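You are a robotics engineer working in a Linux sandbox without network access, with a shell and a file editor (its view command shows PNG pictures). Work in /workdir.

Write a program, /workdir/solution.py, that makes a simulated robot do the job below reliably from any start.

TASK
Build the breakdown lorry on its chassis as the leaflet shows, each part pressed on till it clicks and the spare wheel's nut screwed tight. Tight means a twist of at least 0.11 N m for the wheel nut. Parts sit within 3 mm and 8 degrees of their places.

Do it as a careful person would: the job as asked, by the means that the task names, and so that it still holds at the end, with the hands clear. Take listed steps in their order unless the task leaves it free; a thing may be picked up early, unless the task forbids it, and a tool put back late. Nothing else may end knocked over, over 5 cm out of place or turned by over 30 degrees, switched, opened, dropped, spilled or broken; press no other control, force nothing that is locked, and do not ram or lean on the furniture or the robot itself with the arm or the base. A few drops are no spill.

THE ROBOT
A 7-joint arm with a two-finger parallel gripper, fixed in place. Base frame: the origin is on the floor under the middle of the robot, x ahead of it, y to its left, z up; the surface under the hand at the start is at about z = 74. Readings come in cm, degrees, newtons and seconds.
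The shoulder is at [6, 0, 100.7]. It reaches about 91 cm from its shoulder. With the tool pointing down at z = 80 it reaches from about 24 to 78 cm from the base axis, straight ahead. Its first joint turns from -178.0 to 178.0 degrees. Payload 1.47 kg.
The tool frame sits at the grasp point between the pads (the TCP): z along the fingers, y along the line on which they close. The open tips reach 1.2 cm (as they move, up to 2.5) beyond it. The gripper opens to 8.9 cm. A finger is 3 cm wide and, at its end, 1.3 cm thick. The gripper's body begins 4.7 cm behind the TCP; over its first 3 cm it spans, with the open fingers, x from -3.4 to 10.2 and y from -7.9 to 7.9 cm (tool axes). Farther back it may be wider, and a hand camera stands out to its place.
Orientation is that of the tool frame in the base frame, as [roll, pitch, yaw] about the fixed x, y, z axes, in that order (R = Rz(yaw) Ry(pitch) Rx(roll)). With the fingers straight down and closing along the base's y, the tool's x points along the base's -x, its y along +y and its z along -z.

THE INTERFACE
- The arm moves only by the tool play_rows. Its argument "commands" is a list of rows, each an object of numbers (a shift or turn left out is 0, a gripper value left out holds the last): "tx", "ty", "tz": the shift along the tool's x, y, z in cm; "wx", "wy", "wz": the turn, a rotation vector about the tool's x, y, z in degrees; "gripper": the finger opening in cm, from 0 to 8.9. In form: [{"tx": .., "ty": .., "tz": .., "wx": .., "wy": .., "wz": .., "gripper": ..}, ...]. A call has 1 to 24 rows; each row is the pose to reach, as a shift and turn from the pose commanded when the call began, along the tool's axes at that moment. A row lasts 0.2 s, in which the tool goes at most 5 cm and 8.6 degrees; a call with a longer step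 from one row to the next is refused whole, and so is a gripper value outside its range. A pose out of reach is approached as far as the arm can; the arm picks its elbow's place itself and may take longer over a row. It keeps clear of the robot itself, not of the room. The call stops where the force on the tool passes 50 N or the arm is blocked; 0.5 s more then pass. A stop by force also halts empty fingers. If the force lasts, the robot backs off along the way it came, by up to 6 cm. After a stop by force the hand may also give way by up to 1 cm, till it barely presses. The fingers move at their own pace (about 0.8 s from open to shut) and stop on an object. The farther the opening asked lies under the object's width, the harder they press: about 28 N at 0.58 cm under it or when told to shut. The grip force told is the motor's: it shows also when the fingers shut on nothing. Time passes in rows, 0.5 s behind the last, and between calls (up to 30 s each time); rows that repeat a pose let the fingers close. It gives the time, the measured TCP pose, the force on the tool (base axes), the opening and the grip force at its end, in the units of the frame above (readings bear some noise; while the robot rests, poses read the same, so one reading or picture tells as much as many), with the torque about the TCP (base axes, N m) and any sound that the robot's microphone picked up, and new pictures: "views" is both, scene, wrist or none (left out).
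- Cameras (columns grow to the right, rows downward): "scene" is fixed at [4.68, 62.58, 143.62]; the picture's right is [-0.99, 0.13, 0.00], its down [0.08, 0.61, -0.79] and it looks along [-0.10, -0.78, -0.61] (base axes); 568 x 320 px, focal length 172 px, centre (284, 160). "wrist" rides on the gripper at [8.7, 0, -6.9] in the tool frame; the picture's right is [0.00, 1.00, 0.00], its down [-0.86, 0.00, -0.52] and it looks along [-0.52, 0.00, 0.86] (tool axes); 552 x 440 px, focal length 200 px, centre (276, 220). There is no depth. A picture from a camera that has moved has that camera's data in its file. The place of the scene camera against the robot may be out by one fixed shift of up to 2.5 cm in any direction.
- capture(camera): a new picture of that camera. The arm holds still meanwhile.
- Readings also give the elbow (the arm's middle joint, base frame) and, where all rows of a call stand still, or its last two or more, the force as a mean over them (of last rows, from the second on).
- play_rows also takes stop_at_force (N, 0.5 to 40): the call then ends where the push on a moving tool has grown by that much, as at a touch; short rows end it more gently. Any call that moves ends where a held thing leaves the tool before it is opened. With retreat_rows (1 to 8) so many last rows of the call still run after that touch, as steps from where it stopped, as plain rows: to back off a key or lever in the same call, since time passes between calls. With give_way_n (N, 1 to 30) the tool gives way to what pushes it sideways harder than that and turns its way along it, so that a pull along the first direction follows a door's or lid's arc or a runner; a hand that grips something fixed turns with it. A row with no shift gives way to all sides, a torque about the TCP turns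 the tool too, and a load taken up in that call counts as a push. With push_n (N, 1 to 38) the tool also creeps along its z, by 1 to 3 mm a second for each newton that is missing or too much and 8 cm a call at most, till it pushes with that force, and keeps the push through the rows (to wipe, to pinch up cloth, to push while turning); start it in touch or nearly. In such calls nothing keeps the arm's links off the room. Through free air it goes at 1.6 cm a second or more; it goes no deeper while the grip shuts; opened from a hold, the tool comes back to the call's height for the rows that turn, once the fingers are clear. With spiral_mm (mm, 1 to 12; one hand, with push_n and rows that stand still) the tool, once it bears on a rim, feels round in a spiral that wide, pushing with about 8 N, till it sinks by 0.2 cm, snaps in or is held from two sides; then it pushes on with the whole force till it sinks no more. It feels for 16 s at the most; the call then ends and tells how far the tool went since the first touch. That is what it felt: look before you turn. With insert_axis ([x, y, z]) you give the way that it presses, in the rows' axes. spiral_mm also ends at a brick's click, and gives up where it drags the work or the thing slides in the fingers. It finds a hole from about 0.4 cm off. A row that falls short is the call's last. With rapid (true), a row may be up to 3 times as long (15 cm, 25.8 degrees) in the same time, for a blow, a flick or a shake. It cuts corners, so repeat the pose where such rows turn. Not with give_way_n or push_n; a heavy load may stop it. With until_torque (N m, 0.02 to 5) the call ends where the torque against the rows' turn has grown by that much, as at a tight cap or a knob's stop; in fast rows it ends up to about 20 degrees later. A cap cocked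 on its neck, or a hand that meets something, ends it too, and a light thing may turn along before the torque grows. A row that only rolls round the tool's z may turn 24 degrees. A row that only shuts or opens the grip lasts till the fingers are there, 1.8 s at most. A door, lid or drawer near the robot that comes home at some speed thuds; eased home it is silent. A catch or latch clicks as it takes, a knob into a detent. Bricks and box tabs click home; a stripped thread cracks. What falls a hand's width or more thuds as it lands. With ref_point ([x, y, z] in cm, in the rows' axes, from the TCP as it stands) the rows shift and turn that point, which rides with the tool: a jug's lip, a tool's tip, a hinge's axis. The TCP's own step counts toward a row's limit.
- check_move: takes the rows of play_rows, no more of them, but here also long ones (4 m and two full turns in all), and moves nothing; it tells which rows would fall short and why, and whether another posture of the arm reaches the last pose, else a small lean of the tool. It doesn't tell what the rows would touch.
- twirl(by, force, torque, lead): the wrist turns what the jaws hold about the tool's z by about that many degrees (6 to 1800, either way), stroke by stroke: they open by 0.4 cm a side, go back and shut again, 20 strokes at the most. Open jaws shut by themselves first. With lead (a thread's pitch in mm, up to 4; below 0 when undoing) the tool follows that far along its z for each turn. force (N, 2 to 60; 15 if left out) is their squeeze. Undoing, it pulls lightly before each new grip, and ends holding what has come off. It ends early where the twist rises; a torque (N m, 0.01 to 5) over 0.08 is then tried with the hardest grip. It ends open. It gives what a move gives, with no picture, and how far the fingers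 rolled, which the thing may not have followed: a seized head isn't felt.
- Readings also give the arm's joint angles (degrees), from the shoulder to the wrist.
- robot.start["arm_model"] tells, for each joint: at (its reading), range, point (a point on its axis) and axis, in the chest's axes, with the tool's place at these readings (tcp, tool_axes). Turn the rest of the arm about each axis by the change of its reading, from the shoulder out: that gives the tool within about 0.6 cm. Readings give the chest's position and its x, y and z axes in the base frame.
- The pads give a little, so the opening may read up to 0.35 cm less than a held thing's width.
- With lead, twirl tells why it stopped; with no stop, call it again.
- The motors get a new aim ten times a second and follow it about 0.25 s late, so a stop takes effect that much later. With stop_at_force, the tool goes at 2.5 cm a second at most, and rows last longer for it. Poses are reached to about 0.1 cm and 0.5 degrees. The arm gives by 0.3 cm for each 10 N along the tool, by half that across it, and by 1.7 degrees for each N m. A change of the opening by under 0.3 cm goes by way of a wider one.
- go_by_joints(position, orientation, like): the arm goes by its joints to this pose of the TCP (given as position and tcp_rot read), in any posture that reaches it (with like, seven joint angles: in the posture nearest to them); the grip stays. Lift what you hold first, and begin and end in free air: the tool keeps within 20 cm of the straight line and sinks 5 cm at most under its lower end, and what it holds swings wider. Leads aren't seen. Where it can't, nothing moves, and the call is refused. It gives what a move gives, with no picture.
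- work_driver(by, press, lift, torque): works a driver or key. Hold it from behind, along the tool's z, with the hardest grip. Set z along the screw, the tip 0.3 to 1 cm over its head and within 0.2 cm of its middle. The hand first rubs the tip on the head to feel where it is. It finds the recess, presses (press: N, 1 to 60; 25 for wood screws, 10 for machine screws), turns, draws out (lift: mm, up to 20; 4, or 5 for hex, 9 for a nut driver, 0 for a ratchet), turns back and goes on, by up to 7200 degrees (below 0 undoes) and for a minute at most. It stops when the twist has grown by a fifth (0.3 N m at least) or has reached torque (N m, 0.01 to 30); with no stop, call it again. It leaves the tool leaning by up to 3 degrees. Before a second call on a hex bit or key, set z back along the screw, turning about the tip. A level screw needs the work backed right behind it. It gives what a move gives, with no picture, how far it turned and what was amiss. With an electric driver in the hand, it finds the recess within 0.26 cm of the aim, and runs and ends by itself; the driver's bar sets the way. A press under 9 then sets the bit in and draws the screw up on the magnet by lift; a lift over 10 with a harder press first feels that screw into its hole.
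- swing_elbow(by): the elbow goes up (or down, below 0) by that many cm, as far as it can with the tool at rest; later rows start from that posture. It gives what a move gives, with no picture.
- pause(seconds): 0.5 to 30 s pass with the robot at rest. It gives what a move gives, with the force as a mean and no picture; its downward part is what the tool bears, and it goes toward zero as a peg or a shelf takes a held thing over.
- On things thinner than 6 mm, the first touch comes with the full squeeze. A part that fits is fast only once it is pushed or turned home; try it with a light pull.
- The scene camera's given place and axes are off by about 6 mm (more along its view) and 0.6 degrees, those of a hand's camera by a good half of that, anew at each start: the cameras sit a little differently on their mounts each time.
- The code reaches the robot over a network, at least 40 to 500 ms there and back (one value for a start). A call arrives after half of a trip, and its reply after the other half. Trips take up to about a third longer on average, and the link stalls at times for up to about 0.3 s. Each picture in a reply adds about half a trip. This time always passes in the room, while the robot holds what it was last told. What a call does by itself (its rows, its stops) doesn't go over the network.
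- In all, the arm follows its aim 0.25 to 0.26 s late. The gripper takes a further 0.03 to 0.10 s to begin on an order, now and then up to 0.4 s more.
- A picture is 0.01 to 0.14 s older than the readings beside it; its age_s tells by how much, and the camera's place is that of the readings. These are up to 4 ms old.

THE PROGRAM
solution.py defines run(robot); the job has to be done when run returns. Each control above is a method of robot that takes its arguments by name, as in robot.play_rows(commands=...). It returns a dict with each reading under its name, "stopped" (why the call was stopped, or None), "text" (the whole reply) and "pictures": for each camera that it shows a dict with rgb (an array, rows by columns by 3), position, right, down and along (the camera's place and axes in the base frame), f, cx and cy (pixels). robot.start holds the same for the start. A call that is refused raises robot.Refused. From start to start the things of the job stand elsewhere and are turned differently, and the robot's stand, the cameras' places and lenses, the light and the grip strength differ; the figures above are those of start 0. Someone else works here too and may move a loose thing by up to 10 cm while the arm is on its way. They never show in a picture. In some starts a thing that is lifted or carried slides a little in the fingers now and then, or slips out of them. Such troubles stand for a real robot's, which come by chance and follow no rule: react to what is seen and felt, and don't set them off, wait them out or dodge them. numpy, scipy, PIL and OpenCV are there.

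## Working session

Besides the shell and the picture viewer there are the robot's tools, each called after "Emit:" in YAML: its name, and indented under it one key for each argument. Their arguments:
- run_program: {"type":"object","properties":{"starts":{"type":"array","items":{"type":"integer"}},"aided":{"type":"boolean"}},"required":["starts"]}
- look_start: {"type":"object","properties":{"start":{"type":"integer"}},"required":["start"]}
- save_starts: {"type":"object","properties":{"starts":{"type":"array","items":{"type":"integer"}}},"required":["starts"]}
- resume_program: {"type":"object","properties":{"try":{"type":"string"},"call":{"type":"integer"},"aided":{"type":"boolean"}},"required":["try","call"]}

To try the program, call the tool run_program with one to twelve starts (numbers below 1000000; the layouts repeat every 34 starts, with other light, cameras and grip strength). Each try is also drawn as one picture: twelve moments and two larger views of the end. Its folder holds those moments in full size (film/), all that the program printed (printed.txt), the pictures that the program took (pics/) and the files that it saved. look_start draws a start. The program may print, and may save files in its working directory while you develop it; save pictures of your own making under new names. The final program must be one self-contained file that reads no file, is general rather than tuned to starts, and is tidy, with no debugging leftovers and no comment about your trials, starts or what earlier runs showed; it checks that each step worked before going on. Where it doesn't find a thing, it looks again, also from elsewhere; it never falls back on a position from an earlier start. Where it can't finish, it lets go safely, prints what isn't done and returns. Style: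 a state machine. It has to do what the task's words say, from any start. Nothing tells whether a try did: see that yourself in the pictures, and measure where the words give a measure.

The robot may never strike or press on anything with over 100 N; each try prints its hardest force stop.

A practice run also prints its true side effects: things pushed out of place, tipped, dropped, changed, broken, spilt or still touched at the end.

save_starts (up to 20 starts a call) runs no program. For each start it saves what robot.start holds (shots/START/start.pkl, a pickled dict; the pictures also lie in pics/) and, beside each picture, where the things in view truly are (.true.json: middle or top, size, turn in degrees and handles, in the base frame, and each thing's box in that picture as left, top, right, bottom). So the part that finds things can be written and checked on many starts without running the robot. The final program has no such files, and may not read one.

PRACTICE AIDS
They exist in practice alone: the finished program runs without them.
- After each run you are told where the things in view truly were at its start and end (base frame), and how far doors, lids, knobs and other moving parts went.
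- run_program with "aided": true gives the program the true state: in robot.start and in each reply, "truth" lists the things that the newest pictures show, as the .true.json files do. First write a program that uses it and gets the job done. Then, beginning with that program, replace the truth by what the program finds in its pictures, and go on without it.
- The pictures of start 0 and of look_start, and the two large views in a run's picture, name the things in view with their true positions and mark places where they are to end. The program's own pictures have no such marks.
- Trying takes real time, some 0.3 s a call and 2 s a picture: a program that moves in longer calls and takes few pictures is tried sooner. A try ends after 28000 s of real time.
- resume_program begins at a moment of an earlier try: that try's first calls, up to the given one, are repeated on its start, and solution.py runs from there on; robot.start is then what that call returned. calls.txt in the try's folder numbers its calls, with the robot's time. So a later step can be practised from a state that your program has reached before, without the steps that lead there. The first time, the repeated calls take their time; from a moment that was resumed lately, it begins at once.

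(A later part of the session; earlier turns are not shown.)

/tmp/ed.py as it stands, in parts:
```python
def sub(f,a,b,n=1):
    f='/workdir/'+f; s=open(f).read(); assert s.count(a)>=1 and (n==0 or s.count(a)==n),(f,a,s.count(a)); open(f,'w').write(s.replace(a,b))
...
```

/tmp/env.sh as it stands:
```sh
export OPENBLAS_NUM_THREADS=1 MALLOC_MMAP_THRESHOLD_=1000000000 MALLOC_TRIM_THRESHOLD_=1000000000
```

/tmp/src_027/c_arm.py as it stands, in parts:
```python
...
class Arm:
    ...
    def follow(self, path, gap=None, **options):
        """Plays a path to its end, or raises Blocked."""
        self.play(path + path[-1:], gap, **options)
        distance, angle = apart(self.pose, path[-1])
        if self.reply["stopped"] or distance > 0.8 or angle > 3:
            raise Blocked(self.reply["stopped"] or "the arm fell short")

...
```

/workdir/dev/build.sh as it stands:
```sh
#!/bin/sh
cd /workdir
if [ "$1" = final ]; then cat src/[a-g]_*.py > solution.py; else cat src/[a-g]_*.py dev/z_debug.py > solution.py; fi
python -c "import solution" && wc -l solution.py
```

Emit:
run_program:
  starts: [50,84,43,56,45,53]
  aided: true

```text
start 50: the program ran to its end; ended at 1474 s after 440 calls; force stops 0; side effects: none; picture: runs/028_start50/film.png
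truly, at the start (base frame, cm): spare wheel middle [39.2, 34.7, 75.0], turned 121.0 degrees; drive motor middle [33.1, 51.3, 75.4], turned -97.0 degrees; lorry bonnet middle [61.3, 65.5, 76.3], turned -90.0 degrees; front bumper middle [42.7, 58.1, 75.2], turned -165.0 degrees; dashboard middle [36.0, 58.2, 75.9], turned -155.0 degrees; lorry seat middle [41.7, 42.5, 76.0], turned -77.0 degrees; lorry seat middle [44.1, 25.6, 76.0], turned 7.0 degrees; lorry cab middle [58.6, 52.8, 78.1], turned -88.0 degrees; battery pack middle [33.7, 42.9, 75.3], turned -130.0 degrees; exhaust stack middle [43.0, 5.5, 78.3], turned -89.0 degrees; exhaust stack middle [43.0, -0.5, 78.3], turned -90.0 degrees; crane post middle [36.3, 13.2, 76.3], turned -153.0 degrees; crane jib middle [67.8, -14.9, 77.9], turned 176.0 degrees; light bar middle [33.1, -0.7, 74.9], turned 140.0 degrees; wheel nut middle [44.2, -20.2, 74.7], turned 54.0 degrees; lorry chassis middle [57.0, 28.0, 78.9], turned -90.0 degrees
truly, at the end (base frame, cm): spare wheel middle [57.0, 20.9, 81.6], turned 120.0 degrees; lorry bonnet middle [57.0, 38.0, 82.5], turned -90.0 degrees; front bumper middle [57.0, 42.7, 81.4], turned -90.0 degrees; dashboard middle [57.0, 32.7, 82.5], turned -90.0 degrees; lorry cab middle [57.0, 31.3, 84.3], turned -90.0 degrees; battery pack middle [57.0, 26.7, 81.9], turned -90.0 degrees; exhaust stack middle [60.0, 27.0, 84.5], turned -91.0 degrees; exhaust stack middle [54.0, 27.0, 84.5], turned -90.0 degrees; crane post middle [57.0, 14.7, 82.9], turned -90.0 degrees; crane jib middle [57.0, 13.3, 88.5], turned -90.0 degrees; light bar middle [57.0, 32.1, 88.4], turned -90.0 degrees; wheel nut middle [57.0, 20.9, 83.4], turned 65.0 degrees; lorry chassis middle [57.0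, 28.0, 78.9], turned -90.0 degrees; lorry leaflet middle [88.3, 29.7, 87.3], turned -91.0 degrees; crane parts tray middle [52.0, -3.0, 74.6], turned -90.0 degrees; cab parts tray middle [52.0, 59.0, 74.6], turned -90.0 degrees
The cab has left the fingers.
The bonnet has left the fingers.
Held up in square_up: the arm fell short.
The exhaust stack sits askew.
The lorry is built.
mounted 15 pics 154 real 1304s waiting 868s

start 84: the program ran to its end; ended at 1398 s after 405 calls; force stops 0; side effects: none; picture: runs/028_start84/film.png
truly, at the start (base frame, cm): spare wheel middle [39.2, 34.7, 75.0], turned 121.0 degrees; drive motor middle [33.2, 51.3, 75.4], turned -97.0 degrees; lorry bonnet middle [61.3, 65.5, 76.3], turned -90.0 degrees; front bumper middle [42.8, 58.1, 75.2], turned -165.0 degrees; dashboard middle [36.0, 58.2, 75.9], turned -155.0 degrees; lorry seat middle [41.7, 42.5, 76.0], turned -77.0 degrees; lorry seat middle [44.1, 25.6, 76.0], turned 7.0 degrees; lorry cab middle [58.6, 52.8, 78.1], turned -88.0 degrees; battery pack middle [33.8, 42.8, 75.3], turned -130.0 degrees; exhaust stack middle [43.0, 5.5, 78.3], turned -89.0 degrees; exhaust stack middle [43.0, -0.5, 78.3], turned -90.0 degrees; crane post middle [36.3, 13.2, 76.3], turned -153.0 degrees; crane jib middle [67.8, -14.9, 77.9], turned 176.0 degrees; light bar middle [33.1, -0.7, 74.9], turned 140.0 degrees; wheel nut middle [44.2, -20.2, 74.7], turned 54.0 degrees
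truly, at the end (base frame, cm): spare wheel middle [57.0, 20.8, 81.6], turned 71.0 degrees; lorry bonnet middle [57.0, 38.0, 82.5], turned -90.0 degrees; front bumper middle [57.0, 42.7, 81.4], turned -90.0 degrees; dashboard middle [57.0, 32.7, 82.5], turned -90.0 degrees; lorry cab middle [57.0, 31.3, 84.3], turned -90.0 degrees; battery pack middle [57.0, 26.7, 81.9], turned -90.0 degrees; exhaust stack middle [60.0, 27.0, 84.5], turned -90.0 degrees; exhaust stack middle [54.0, 27.0, 84.5], turned -90.0 degrees; crane post middle [57.0, 14.7, 82.9], turned -90.0 degrees; crane jib middle [57.0, 13.3, 88.5], turned -90.0 degrees; light bar middle [57.0, 32.1, 88.4], turned -90.0 degrees; wheel nut middle [57.0, 20.9, 83.4], turned 75.0 degrees; lorry chassis middle [57.0, 28.0, 78.9], turned -90.0 degrees; lorry leaflet middle [88.3, 29.7, 87.3], turned -91.0 degrees; crane parts tray middle [52.0, -3.0, 74.6], turned -90.0 degrees; cab parts tray middle [52.0, 59.0, 74.6], turned -90.0 degrees
The exhaust stack sits askew.
The lorry is built.
mounted 15 pics 144 real 1254s waiting 834s

start 43: the program ran to its end; ended at 1357 s after 430 calls; force stops 0; side effects: none; picture: runs/028_start43/film.png
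truly, at the start (base frame, cm): spare wheel middle [56.5, 7.2, 75.0], turned 26.0 degrees; drive motor middle [19.9, 72.0, 75.8], turned -42.0 degrees; lorry bonnet middle [25.3, 75.5, 76.3], turned -45.0 degrees; front bumper middle [32.1, 36.9, 74.8], turned -19.0 degrees; dashboard middle [10.6, 64.8, 76.3], turned 87.0 degrees; lorry seat middle [24.2, 51.2, 76.4], turned -1.0 degrees; lorry seat middle [30.5, 45.0, 76.0], turned 92.0 degrees; lorry cab middle [32.4, 64.6, 78.1], turned -43.0 degrees; battery pack middle [11.1, 52.5, 75.3], turned 74.0 degrees; exhaust stack middle [54.8, 20.2, 78.3], turned -44.0 degrees; exhaust stack middle [59.0, 15.9, 78.3], turned -45.0 degrees; crane post middle [51.6, 27.9, 76.3], turned 53.0 degrees; crane jib middle [72.1, 1.6, 77.9], turned -26.0 degrees; light bar middle [87.0, 24.7, 74.9], turned 61.0 degrees; wheel nut middle [82.7, 9.8, 74.7], turned 74.0 degrees
truly, at the end (base frame, cm): spare wheel middle [53.8, 40.9, 81.6], turned 96.0 degrees; lorry bonnet middle [41.7, 53.0, 82.5], turned -45.0 degrees; front bumper middle [38.3, 56.3, 81.4], turned -45.0 degrees; lorry cab middle [46.4, 48.3, 84.3], turned -45.0 degrees; battery pack middle [49.7, 45.0, 81.9], turned 135.0 degrees; exhaust stack middle [47.3, 43.1, 84.5], turned -45.0 degrees; exhaust stack middle [51.6, 47.3, 84.5], turned -45.0 degrees; crane post middle [58.2, 36.5, 82.9], turned 135.0 degrees; crane jib middle [59.1, 35.6, 88.5], turned -45.0 degrees; light bar middle [45.8, 48.8, 88.4], turned 135.0 degrees; wheel nut middle [53.8, 40.9, 83.4], turned 105.0 degrees; lorry chassis middle [48.7, 45.9, 78.9], turned -45.0 degrees; lorry leaflet middle [72.4, 66.6, 87.3], turned -46.0 degrees; crane parts tray middle [67.2, 20.5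, 74.6], turned -45.0 degrees; cab parts tray middle [23.3, 64.4, 74.6], turned -45.0 degrees
Held up in carry: stopped in row 12: the force on the tool changed by as much as was asked; the commanded pose now lies on the row's line, as far along as the tool got.
The exhaust stack sits askew.
The lorry is built.
mounted 15 pics 151 real 1309s waiting 860s

start 56: the program ran to its end; ended at 1282 s after 389 calls; force stops 0; side effects: none; picture: runs/028_start56/film.png
truly, at the start (base frame, cm): spare wheel middle [51.8, -17.0, 75.4], turned -87.0 degrees; drive motor middle [33.3, 43.9, 75.4], turned -99.0 degrees; lorry bonnet middle [61.3, 45.5, 76.3], turned -90.0 degrees; front bumper middle [40.2, 54.6, 74.8], turned 91.0 degrees; dashboard middle [31.1, 23.8, 75.9], turned -89.0 degrees; lorry seat middle [33.2, 30.8, 76.0], turned -117.0 degrees; lorry seat middle [39.9, -1.9, 76.0], turned 114.0 degrees; lorry cab middle [40.6, 8.2, 77.7], turned 77.0 degrees; battery pack middle [36.0, 16.8, 75.3], turned 10.0 degrees; exhaust stack middle [43.0, -14.5, 78.3], turned -89.0 degrees; exhaust stack middle [43.0, -20.5, 78.3], turned -90.0 degrees; crane post middle [34.2, -26.4, 76.3], turned -12.0 degrees; crane jib middle [57.8, -38.5, 77.9], turned 154.0 degrees; light bar middle [70.2, -31.7, 74.9], turned -27.0 degrees; wheel nut middle [32.6, -13.5, 74.7], turned -46.0 degrees; lorry chassis middle [57.0, 8.0, 78.9], turned -90.0 degrees
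truly, at the end (base frame, cm): spare wheel middle [56.4, 0.8, 81.6], turned -81.0 degrees; lorry bonnet middle [57.0, 17.9, 82.5], turned -92.0 degrees; front bumper middle [57.1, 22.7, 81.4], turned -91.0 degrees; lorry cab middle [56.8, 11.2, 84.3], turned -92.0 degrees; battery pack middle [56.6, 6.6, 81.9], turned -92.0 degrees; exhaust stack middle [59.6, 6.8, 84.5], turned -92.0 degrees; exhaust stack middle [53.6, 7.0, 84.5], turned -91.0 degrees; crane post middle [56.2, -5.4, 82.9], turned -92.0 degrees; crane jib middle [56.2, -6.7, 88.5], turned -92.0 degrees; light bar middle [56.8, 12.0, 88.4], turned -92.0 degrees; wheel nut middle [56.4, 0.8, 83.4], turned 66.0 degrees; lorry chassis middle [56.7, 7.9, 78.9], turned -92.0 degrees; lorry leaflet middle [89.3, 16.0, 87.3], turned -90.0 degrees; crane parts tray middle [52.0, -23.0, 74.6], turned -90.0 degrees; cab parts tray middle [52.0, 39.0, 74.6], turned -90.0 degrees
The seat has slid between the pads.
The exhaust stack sits askew.
The lorry is built.
mounted 15 pics 139 real 1146s waiting 761s

start 45: the program ran to its end; ended at 1251 s after 365 calls; force stops 0; side effects: none; picture: runs/028_start45/film.png
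truly, at the start (base frame, cm): spare wheel middle [54.9, -49.6, 75.0], turned -90.0 degrees; drive motor middle [55.0, 36.8, 75.8], turned -87.0 degrees; lorry bonnet middle [61.3, 35.5, 76.3], turned -90.0 degrees; front bumper middle [44.6, 36.1, 75.2], turned -40.0 degrees; dashboard middle [34.9, 28.5, 75.9], turned 58.0 degrees; lorry seat middle [34.4, 33.7, 76.0], turned -106.0 degrees; lorry seat middle [41.8, 47.6, 76.0], turned -162.0 degrees; lorry cab middle [35.0, 10.3, 77.7], turned 107.0 degrees; battery pack middle [44.7, -3.5, 75.3], turned -84.0 degrees; exhaust stack middle [43.0, -24.5, 78.3], turned -89.0 degrees; exhaust stack middle [43.0, -30.5, 78.3], turned -90.0 degrees; crane post middle [45.5, -49.2, 76.3], turned 102.0 degrees; crane jib middle [60.3, -38.9, 78.3], turned -88.0 degrees; light bar middle [37.2, -4.4, 74.9], turned 86.0 degrees; wheel nut middle [36.8, -31.6, 74.7], turned 78.0 degrees; crane parts tray middle [52.0, -33.0, 74.6], turned -90.0 degrees
truly, at the end (base frame, cm): spare wheel middle [56.9, -9.2, 81.6], turned -74.0 degrees; lorry bonnet middle [57.0, 8.0, 82.5], turned -90.0 degrees; front bumper middle [57.0, 12.7, 81.4], turned -90.0 degrees; lorry cab middle [56.9, 1.3, 84.3], turned -90.0 degrees; battery pack middle [56.9, -3.3, 81.9], turned -90.0 degrees; exhaust stack middle [59.9, -3.1, 84.5], turned -92.0 degrees; exhaust stack middle [53.9, -3.0, 84.5], turned -89.0 degrees; crane post middle [56.9, -15.3, 82.9], turned 90.0 degrees; crane jib middle [56.9, -16.7, 88.5], turned -90.0 degrees; light bar middle [56.9, 2.1, 88.4], turned 90.0 degrees; wheel nut middle [56.9, -9.1, 83.4], turned 171.0 degrees; lorry chassis middle [56.9, -2.0, 78.9], turned -90.0 degrees; lorry leaflet middle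 [90.0, -2.0, 87.3], turned -90.0 degrees; crane parts tray middle [52.0, -33.0, 74.6], turned -90.0 degrees; cab parts tray middle [52.0, 29.0, 74.6], turned -90.0 degrees
The dashboard has slid between the pads.
The seat has slid between the pads.
The exhaust stack sits askew.
The lorry is built.
mounted 15 pics 139 real 1167s waiting 767s

start 53: the program ran to its end; ended at 1288 s after 415 calls; force stops 0; side effects: none; picture: runs/028_start53/film.png
truly, at the start (base frame, cm): spare wheel middle [49.5, -3.4, 75.0], turned -1.0 degrees; drive motor middle [60.0, 46.8, 75.8], turned -87.0 degrees; lorry bonnet middle [66.3, 45.5, 76.3], turned -90.0 degrees; front bumper middle [38.2, 25.3, 74.8], turned -121.0 degrees; dashboard middle [41.8, 42.9, 74.8], turned 175.0 degrees; lorry seat middle [62.2, 60.3, 76.0], turned -93.0 degrees; lorry seat middle [51.1, 34.4, 76.4], turned 88.0 degrees; lorry cab middle [63.6, 32.8, 78.1], turned -88.0 degrees; battery pack middle [38.3, 39.9, 75.3], turned 2.0 degrees; exhaust stack middle [48.0, -14.5, 78.3], turned -89.0 degrees; exhaust stack middle [48.0, -20.5, 78.3], turned -90.0 degrees; crane post middle [42.0, -2.7, 76.3], turned 100.0 degrees; crane jib middle [34.9, -29.6, 77.9], turned 163.0 degrees; light bar middle [66.0, -16.2, 75.3], turned 0.0 degrees; wheel nut middle [41.2, -24.3, 74.7], turned 87.0 degrees; cab parts tray middle [57.0, 39.0, 74.6], turned -90.0 degrees
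truly, at the end (base frame, cm): spare wheel middle [61.9, 0.8, 81.6], turned -33.0 degrees; lorry bonnet middle [61.9, 18.0, 82.5], turned -90.0 degrees; front bumper middle [62.0, 22.7, 81.4], turned -90.0 degrees; lorry cab middle [61.9, 11.3, 84.3], turned -90.0 degrees; battery pack middle [61.9, 6.7, 81.9], turned 90.0 degrees; exhaust stack middle [58.9, 7.0, 84.5], turned -91.0 degrees; exhaust stack middle [64.9, 7.0, 84.5], turned -91.0 degrees; crane post middle [61.9, -5.3, 82.9], turned 89.0 degrees; crane jib middle [61.9, -6.7, 88.5], turned -90.0 degrees; light bar middle [61.9, 12.1, 88.4], turned 90.0 degrees; wheel nut middle [61.9, 0.9, 83.4], turned 87.0 degrees; lorry chassis middle [61.9, 8.0, 78.9], turned -90.0 degrees; lorry leaflet middle [93.7, 11.5, 87.3], turned -87.0 degrees; crane parts tray middle [57.0, -23.0, 74.6], turned -90.0 degrees; cab parts tray middle [57.0, 39.0, 74.6], turned -90.0 degrees
The seat has slid between the pads.
The exhaust stack sits askew.
The exhaust stack sits askew.
The lorry is built.
mounted 15 pics 154 real 1256s waiting 809s
```

```bash
cd /workdir; . /tmp/env.sh; python dev/summ.py 028 all | cut -c1-190; grep -h 'check_stack>' runs/028_*/trace.txt | cut -c1-120
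```

```text
43
  bonnet: [181 530s] align>set_down chassis [0. 0. 0.] est-true [-0.09 0.11 0.03] -0.1 tilt 0 hand 0.76 n849 
  bonnet:  ! 183 set_down stopped in row 11: the force on the tool changed None [-0.4, 0.8, 0.7] [23.2, 62.88, 78.6] 
  bonnet:  ! 198 carry stopped in row 12: the force on the tool changed None [-0.7, -0.3, -1.1] [41.83, 52.96, 89.35] 
  bonnet: [198 583s] carry RAISED Blocked("stopped in row 12: the force on the tool changed by as much as was asked; the commanded pose now lies on the row's line, as far along as 
  bonnet: [200 587s] recover>carry hand 0.84 n810 SLID [-0. 1.14 0. ] 
  bonnet: [202 593s] align>press chassis [-0.01 0.01 -0.26] est-true [-0.08 0.06 0.07] 0.1 tilt 1 hand 0.67 n810 SLID [-0. 1.14 0. ] track 0.77 
  wheel nut: [249 724s] align>set_down chassis [0. 0. 0.] est-true [-0.04 -0.04 -0.01] 0.0 tilt 1 hand 0.88 n763 
  wheel nut:  ! 251 set_down stopped in row 8: the force on the tool changed None [0.0, -0.2, 1.1] [23.12, 63.17, 77.8] 
  light bar: [296 1006s] align>set_down chassis [0. 0. 0.] est-true [-0.07 -0.03 -0.04] -0.1 tilt 0 hand 0.89 n714 
  light bar:  ! 298 set_down stopped in row 10: the force on the tool changed None [-0.3, 0.9, -0.3] [21.21, 62.13, 77.55] 
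  exhaust stack:  ! 373 lift None pop [-1.0, 0.4, -0.4] [48.15, 42.38, 89.29] 
  exhaust stack: [374 1208s] lift>square_up HIDDEN 2 
45
  drive motor: [48 182s] lift>carry HIDDEN 2 
  dashboard: [64 232s] approach>choose above 0.03 
  dashboard: [67 243s] locate>choose -dashboard +dashboard[28.51 28.81 75.94]up1.0s0.81 
  dashboard: [80 285s] align>press chassis [-0. 0.05 0.14] est-true [ 0.06 -0.03 0.1 ] -0.4 tilt 3 hand 0.69 n890 SLID [0.07 0.17 2. ] track 0.68 
  seat: [120 397s] align>press chassis [-0.04 0.02 0.03] est-true [-0. 0.03 0.04] 0.1 tilt 1 hand 0.78 n719 SLID [-0.06 0.29 -1. ] track 0.68 
  spare wheel: [207 661s] press>feel off [ 0.06 -0.03 3.01] F [-0.5 -0.3 0.8] 
  exhaust stack: [269 979s] lift>square_up HIDDEN 2 
  exhaust stack:  ! 311 lift None pop [1.1, -0.1, 0.8] [53.89, -4.2, 89.39] 
  exhaust stack: [312 1099s] lift>square_up HIDDEN 2 
50
  drive motor: [43 173s] approach>choose above 0.05 
  drive motor: [46 183s] locate>choose -drive motor +drive motor[31.3 56.48 75.44]up1.0s0.70 
  cab:  ! 143 carry stopped in row 8: the held thing left the tool; None [0.7, -1.6, 0.8] [58.09, 39.29, 93.63] LEFT 
  cab: [143 450s] carry RAISED Dropped() [ 34.2 31.3 6.6 81.8 -11.8 59.4 43.9] [58.09 39.29 93.63] spare 8.4 
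  cab: [144 452s] dropped>look_round 
  cab: [149 468s] look_round>choose +cab[58.23 50.08 78.09]up1.0s0.77 
  bonnet:  ! 208 carry stopped in row 10: the held thing left the tool; None [-0.1, -0.6, 0.8] [31.29, 41.76, 83.02] LEFT 
  bonnet: [208 672s] carry RAISED Dropped() [ -5.2 20.2 54.8 134.6 52.1 28.2 -100.5] [31.29 41.76 83.02] spare 30.0 
  bonnet: [209 673s] dropped>look_round 
  bonnet: [217 696s] look_round>choose +bonnet[34.77 44.99 75.88]up1.0s0.77 
  bonnet: [236 758s] press>feel off [-0.01 0.06 0.62] F [ 0.4 -0.8 -0.6] 
  spare wheel: [261 826s] press>feel off [0.01 0.04 2.99] F [ 0.4 -0.3 -0.7] 
  wheel nut: [284 889s] press>feel off [0.03 0.03 1.09] F [-0.2 -0.8 0.7] 
  exhaust stack: [327 1161s] square_up RAISED Blocked('the arm fell short') [ 20.2 45.4 5.7 60.9 -4.2 74.1 -64.7] [67.58 26.62 90.7 ] spare 3.5 
  exhaust stack: [331 1170s] recover>carry hand 0.72 n752 SLID [-0. 0.18 0. ] 
  exhaust stack: [333 1178s] align>press chassis [ 0.08 -0.04 0.06] est-true [-0.04 -0. -0.07] -8.4 tilt 0 hand 0.43 n752 SLID [-0. 0.18 0. ] track 0.60 
  exhaust stack:  ! 353 lift None pop [-0.6, 0.3, 0.5] [60.21, 26.19, 89.45] 
  exhaust stack: [355 1234s] lift>square_up HIDDEN 3 
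53
  drive motor: [49 170s] lift>carry HIDDEN 2 
  seat: [94 291s] align>set_down chassis [0. 0. 0.] est-true [ 0. -0.05 -0.02] 0.0 tilt 0 hand 0.54 n780 
  seat:  ! 96 set_down stopped in row 10: the force on the tool changed None [-0.4, 0.8, 0.3] [35.34, 52.34, 77.55] 
  seat: [113 343s] align>press chassis [ 0.01 0.03 -0.18] est-true [-0.01 0.08 0.15] -0.3 tilt 4 hand 0.71 n492 SLID [0.03 0.48 1. ] track 0.68 
  wheel nut: [229 665s] approach>choose above 0.00 
  wheel nut: [232 676s] locate>choose -wheel nut +wheel nut[ 36.68 -17.6 74.76]up1.0s0.78 
  exhaust stack:  ! 310 lift None pop [-1.3, 0.5, 0.0] [65.15, 6.12, 89.38] 
  exhaust stack: [312 1020s] lift>square_up HIDDEN 3 
  exhaust stack:  ! 354 lift None pop [-0.6, 0.3, -0.7] [59.01, 5.77, 89.33] 
  exhaust stack: [356 1137s] lift>square_up HIDDEN 3 
56
  battery pack: [34 137s] press>feel off [ 0. -0.02 0.36] F [-3.7 -1.4 1.8] 
  dashboard: [63 219s] approach>choose above 0.13 
  dashboard: [68 234s] locate>choose -dashboard +dashboard[28. 28.42 75.93]up1.0s0.83 
  seat: [125 385s] align>press chassis [0.03 0.01 0.07] est-true [ 0.09 -0. -0.09] 0.3 tilt 0 hand 0.75 n741 SLID [0. 0.36 0. ] track 0.68 
  spare wheel: [220 654s] press>feel off [0.01 0.05 1.04] F [-0.9 -0.6 0.3] 
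  exhaust stack: [282 996s] lift>square_up HIDDEN 2 
  exhaust stack:  ! 328 lift None pop [0.1, 0.3, 0.0] [53.68, 5.93, 89.23] 
  exhaust stack: [330 1121s] lift>square_up HIDDEN 3 
84
  seat: [109 357s] approach>choose above 0.00 
  seat: [112 368s] locate>choose -seat +seat[36.08 26.42 75.99]up1.0s0.84 
  bonnet: [192 622s] align>set_down chassis [0. 0. 0.] est-true [-0.02 -0.64 0.21] -4.4 tilt 1 hand 0.69 n778 
  bonnet:  ! 194 set_down stopped in row 9: the force on the tool changed None [0.7, -0.5, 0.8] [31.45, 41.69, 78.06] 
  exhaust stack:  ! 347 lift None pop [-0.2, 0.1, 0.1] [54.08, 25.77, 89.32] 
  exhaust stack: [349 1225s] lift>square_up HIDDEN 3 
cal 7 [0.38 0.66] ['0.24 50 ', '0.47 50 ', '0.65 56 ', '0.66 53 ', '0.67 45 ']
score 102 [0.63 0.74] ['0.59 43 spare wheel', '0.59 45 spare wheel', '0.59 53 spare wheel', '0.61 45 exhaust stack', '0.61 84 spare wheel']
lead 102 [ 76.3 217.5] ['47 53 crane post', '58 84 bumper', '59 50 bumper', '60 43 bumper', '61 45 crane post']
above 109 [0.53 0.69] ['0 53 wheel nut', '0 84 seat', '0.03 45 dashboard', '0.05 50 drive motor', '0.13 56 dashboard']
hand 122 [0.58 0.84] ['0.42 45 wheel nut', '0.43 50 exhaust stack', '0.44 84 exhaust stack', '0.45 50 exhaust stack', '0.47 84 exhaust stack']
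track 103 [0.61 0.67] ['0.41 50 bonnet', '0.52 50 crane post', '0.55 50 exhaust stack', '0.56 50 crane jib', '0.57 50 crane jib']
shown 97 [0.53 0.67] ['0.37 56 wheel nut', '0.43 50 battery pack', '0.43 50 exhaust stack', '0.44 84 battery pack', '0.46 56 spare wheel']
[341 1128s] check_stack>choose est-true [-0.07 -0.05 -0.02] 0.0 tilt 0 foot 1.7
[364 1187s] check_stack>prepare est-true [ 0.02  0.   -0.02] -1.0 tilt 0 foot -0.3 FORCED
[383 1237s] check_stack>choose est-true [ 0.01 -0.   -0.02] 0.0 tilt 0 foot 0.4
[280 1012s] check_stack>choose est-true [ 0.06 -0.03 -0.  ] 1.9 tilt 0 foot -1.9
[304 1079s] check_stack>prepare est-true [ 0.03 -0.01 -0.  ] -0.1 tilt 0 foot -2.2 FORCED
[320 1126s] check_stack>choose est-true [-0.   -0.04 -0.  ] -1.0 tilt 0 foot 1.4
[343 1206s] check_stack>prepare est-true [-0.01 -0.01 -0.02] -8.1 tilt 0 foot 10.3 FORCED
[367 1268s] check_stack>choose est-true [-0.01 -0.03 -0.02] 0.5 tilt 0 foot 0.1
[393 1342s] check_stack>choose est-true [-0.06 -0.01 -0.02] -0.6 tilt 0 foot 1.1
[303 997s] check_stack>prepare est-true [-0.09  0.03 -0.04] -7.2 tilt 0 foot 8.6
[323 1051s] check_stack>choose est-true [-0.05 -0.09 -0.04] 0.3 tilt 0 foot -0.0
[343 1107s] check_stack>prepare est-true [-0.07 -0.02 -0.04] -1.3 tilt 0 foot 0.6 FORCED
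[369 1173s] check_stack>choose est-true [-0.01 -0.11 -0.04] 0.4 tilt 0 foot -2.5
[293 1027s] check_stack>choose est-true [-0.04  0.04  0.  ] 0.4 tilt 0 foot 0.5
[317 1090s] check_stack>prepare est-true [-0.05  0.02  0.  ] -1.6 tilt 0 foot 3.2 FORCED
[343 1158s] check_stack>choose est-true [-0.08  0.02  0.  ] -0.9 tilt 0 foot 1.2
[314 1122s] check_stack>choose est-true [-0.01 -0.02 -0.04] -0.2 tilt 0 foot 0.9
[339 1195s] check_stack>prepare est-true [-0.03 -0.02 -0.04] 0.8 tilt 0 foot 1.0 FORCED
[362 1264s] check_stack>choose est-true [ 0.   -0.02 -0.04] -0.0 tilt 0 foot 1.9
```

```bash
cd /workdir; grep -A14 '==== bonnet try 1$' runs/028_start50/trace.txt | cut -c1-170; grep -A12 '==== bonnet try 1$' runs/028_start84/trace.txt | cut -c1-170;  grep -B6 -A6 'square_up RAISED' runs/028_start50/trace.txt | cut -c1-170; grep -B9 'foot 8.6' runs/028_start53/trace.txt | cut -c1-170; sed -n 322,332p runs/028_start50/calls.txt | tr '\n' ';'
```

```text
[195 607s] choose>locate ==== bonnet try 1
[198 621s] locate>prepare  views 2 score 0.81 up 1.00 est-true [ 0.01 -0.03  0.01] -0.8 tilt 0 lead 229
[198 621s] prepare>approach final False w 7.0 q 0.00 skew 18 lean 41 tip [0.   0.02 2.5 ]
[204 659s] approach>grip  above 0.80
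[205 661s] grip>lift gap 7.81 force 25.5 w 7.0
     ! 208 carry stopped in row 10: the held thing left the tool; None [-0.1, -0.6, 0.8] [31.29, 41.76, 83.02] LEFT
[208 672s] carry RAISED Dropped() [  -5.2   20.2   54.8  134.6   52.1   28.2 -100.5] [31.29 41.76 83.02] spare 30.0
[209 673s] dropped>look_round 
[217 696s] look_round>choose +bonnet[34.77 44.99 75.88]up1.0s0.77
[217 696s] choose>locate ==== bonnet try 2
[220 709s] locate>prepare  views 2 score 0.74 up 1.00 est-true [-0.12  0.    0.  ] 0.0 tilt 0 lead 244
[220 709s] prepare>approach final True w 5.8 q 1.80 skew 0 lean 0 tip [0.   0.   2.15]
[227 734s] approach>grip  above 0.76
[228 736s] grip>lift gap 5.78 force 27.8 w 5.8
[231 747s] align>press chassis [ 0.1  -0.05 -0.66] est-true [-0.01  0.11  0.15] -0.1 tilt 1 hand 0.52 n866 track 0.41
[177 556s] choose>locate ==== bonnet try 1
[180 570s] locate>prepare  views 2 score 0.80 up 1.00 est-true [ 0.02  0.01 -0.  ] -0.1 tilt 0 lead 172
[180 570s] prepare>approach final False w 7.0 q 0.00 skew 18 lean 41 tip [0.   0.02 2.5 ]
[188 609s] approach>grip  above 0.81
[189 611s] grip>lift gap 7.75 force 27.6 w 7.0
[192 622s] align>set_down chassis [0. 0. 0.] est-true [-0.02 -0.64  0.21] -4.4 tilt 1 hand 0.69 n778
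     ! 194 set_down stopped in row 9: the force on the tool changed  None [0.7, -0.5, 0.8] [31.45, 41.69, 78.06] 
[196 633s] set_down>choose 
[196 633s] choose>locate ==== bonnet try 2
[201 649s] locate>prepare  views 2 score 0.74 up 1.00 est-true [-0.01  0.    0.  ] -0.1 tilt 0 lead 191
[201 649s] prepare>approach final True w 5.8 q 1.81 skew 0 lean 0 tip [0.   0.   2.15]
[208 673s] approach>grip  above 0.70
[209 675s] grip>lift gap 5.82 force 27.7 w 5.8
[314 1122s] release>choose est-true [-0.07  0.04 -0.02] -0.2 tilt 0 shown 0.54
[314 1122s] choose>locate ==== exhaust stack try 1
[317 1137s] locate>prepare  views 2 score 0.63 up 1.00 est-true [0.01 0.05 0.  ] -1.2 tilt 0 lead 703
[317 1137s] prepare>approach final True w 1.4 q 1.16 skew 0 lean 0 tip [-0.8   0.    3.25]
[324 1154s] approach>grip  above 0.66
[325 1155s] grip>lift gap 1.41 force 27.5 w 1.4
[327 1161s] square_up RAISED Blocked('the arm fell short') [ 20.2  45.4   5.7  60.9  -4.2  74.1 -64.7] [67.58 26.62 90.7 ] spare 3.5
[331 1170s] recover>carry  hand 0.72 n752 SLID [-0.    0.18  0.  ]
[333 1178s] align>press chassis [ 0.08 -0.04  0.06] est-true [-0.04 -0.   -0.07] -8.4 tilt 0 hand 0.43 n752 SLID [-0.    0.18  0.  ] track 0.60
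     ! 339 press None snap [-7.3, -3.8, 16.4] [59.98, 26.18, 86.5] 
[339 1191s] press>release off [-0.01 -0.01 -0.  ] F [-7.3 -3.8 16.4]
[341 1196s] release>check_stack est-true [-0.01 -0.01 -0.02] -8.1 tilt 0 shown 0.43
[343 1206s] check_stack>prepare est-true [-0.01 -0.01 -0.02] -8.1 tilt 0 foot 10.3 FORCED
[281 940s] locate>prepare  views 2 score 0.69 up 1.00 est-true [ 0.   -0.02  0.  ] -0.6 tilt 0 lead 683
[281 940s] prepare>approach final True w 1.4 q 1.13 skew 0 lean 0 tip [-0.8   0.    3.25]
[289 959s] approach>grip  above 0.61
[290 961s] grip>lift gap 1.38 force 28.3 w 1.4
[292 967s] square_up>carry est-true [-0.06  0.01  0.04] 0.1 tilt 0 hand 0.85 n870 foot 1.1 roll 1.1
[294 974s] align>press chassis [0.02 0.11 0.12] est-true [ 0.03 -0.01 -0.03] -8.2 tilt 0 hand 0.77 n870 track 0.61
     ! 300 press None snap [-6.3, -3.0, 16.6] [64.94, 6.17, 86.37] 
[300 986s] press>release off [ 0.05 -0.06  0.06] F [-6.3 -3.  16.6]
[302 991s] release>check_stack est-true [-0.09  0.03 -0.04] -7.2 tilt 0 shown 0.59
[303 997s] check_stack>prepare est-true [-0.09  0.03 -0.04] -7.2 tilt 0 foot 8.6
322 1151.2 s play_rows;323 1152.3 s play_rows;324 1153.5 s play_rows;325 1155.4 s play_rows;326 1157.5 s play_rows;327 1161.1 s play_rows;328 1164.2 s play_rows;329 1166.4 s play_rows;330 1168.6 s go_by_joints;331 1169.5 s play_rows;332 1174.5 s play_rows;
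```

```bash
cd /workdir; cat > /tmp/e2.py <<'E'
exec(open('/tmp/ed.py').read())
sub('src/c_arm.py','''or "the arm fell short")''','''or f"the arm fell short by {distance:.1f} cm and {angle:.0f} degrees")''')
E
python /tmp/e2.py; sh dev/build.sh; awk 'length>130{print FILENAME": "FNR": "length}' src/*.py
```

```text
2287 solution.py
```

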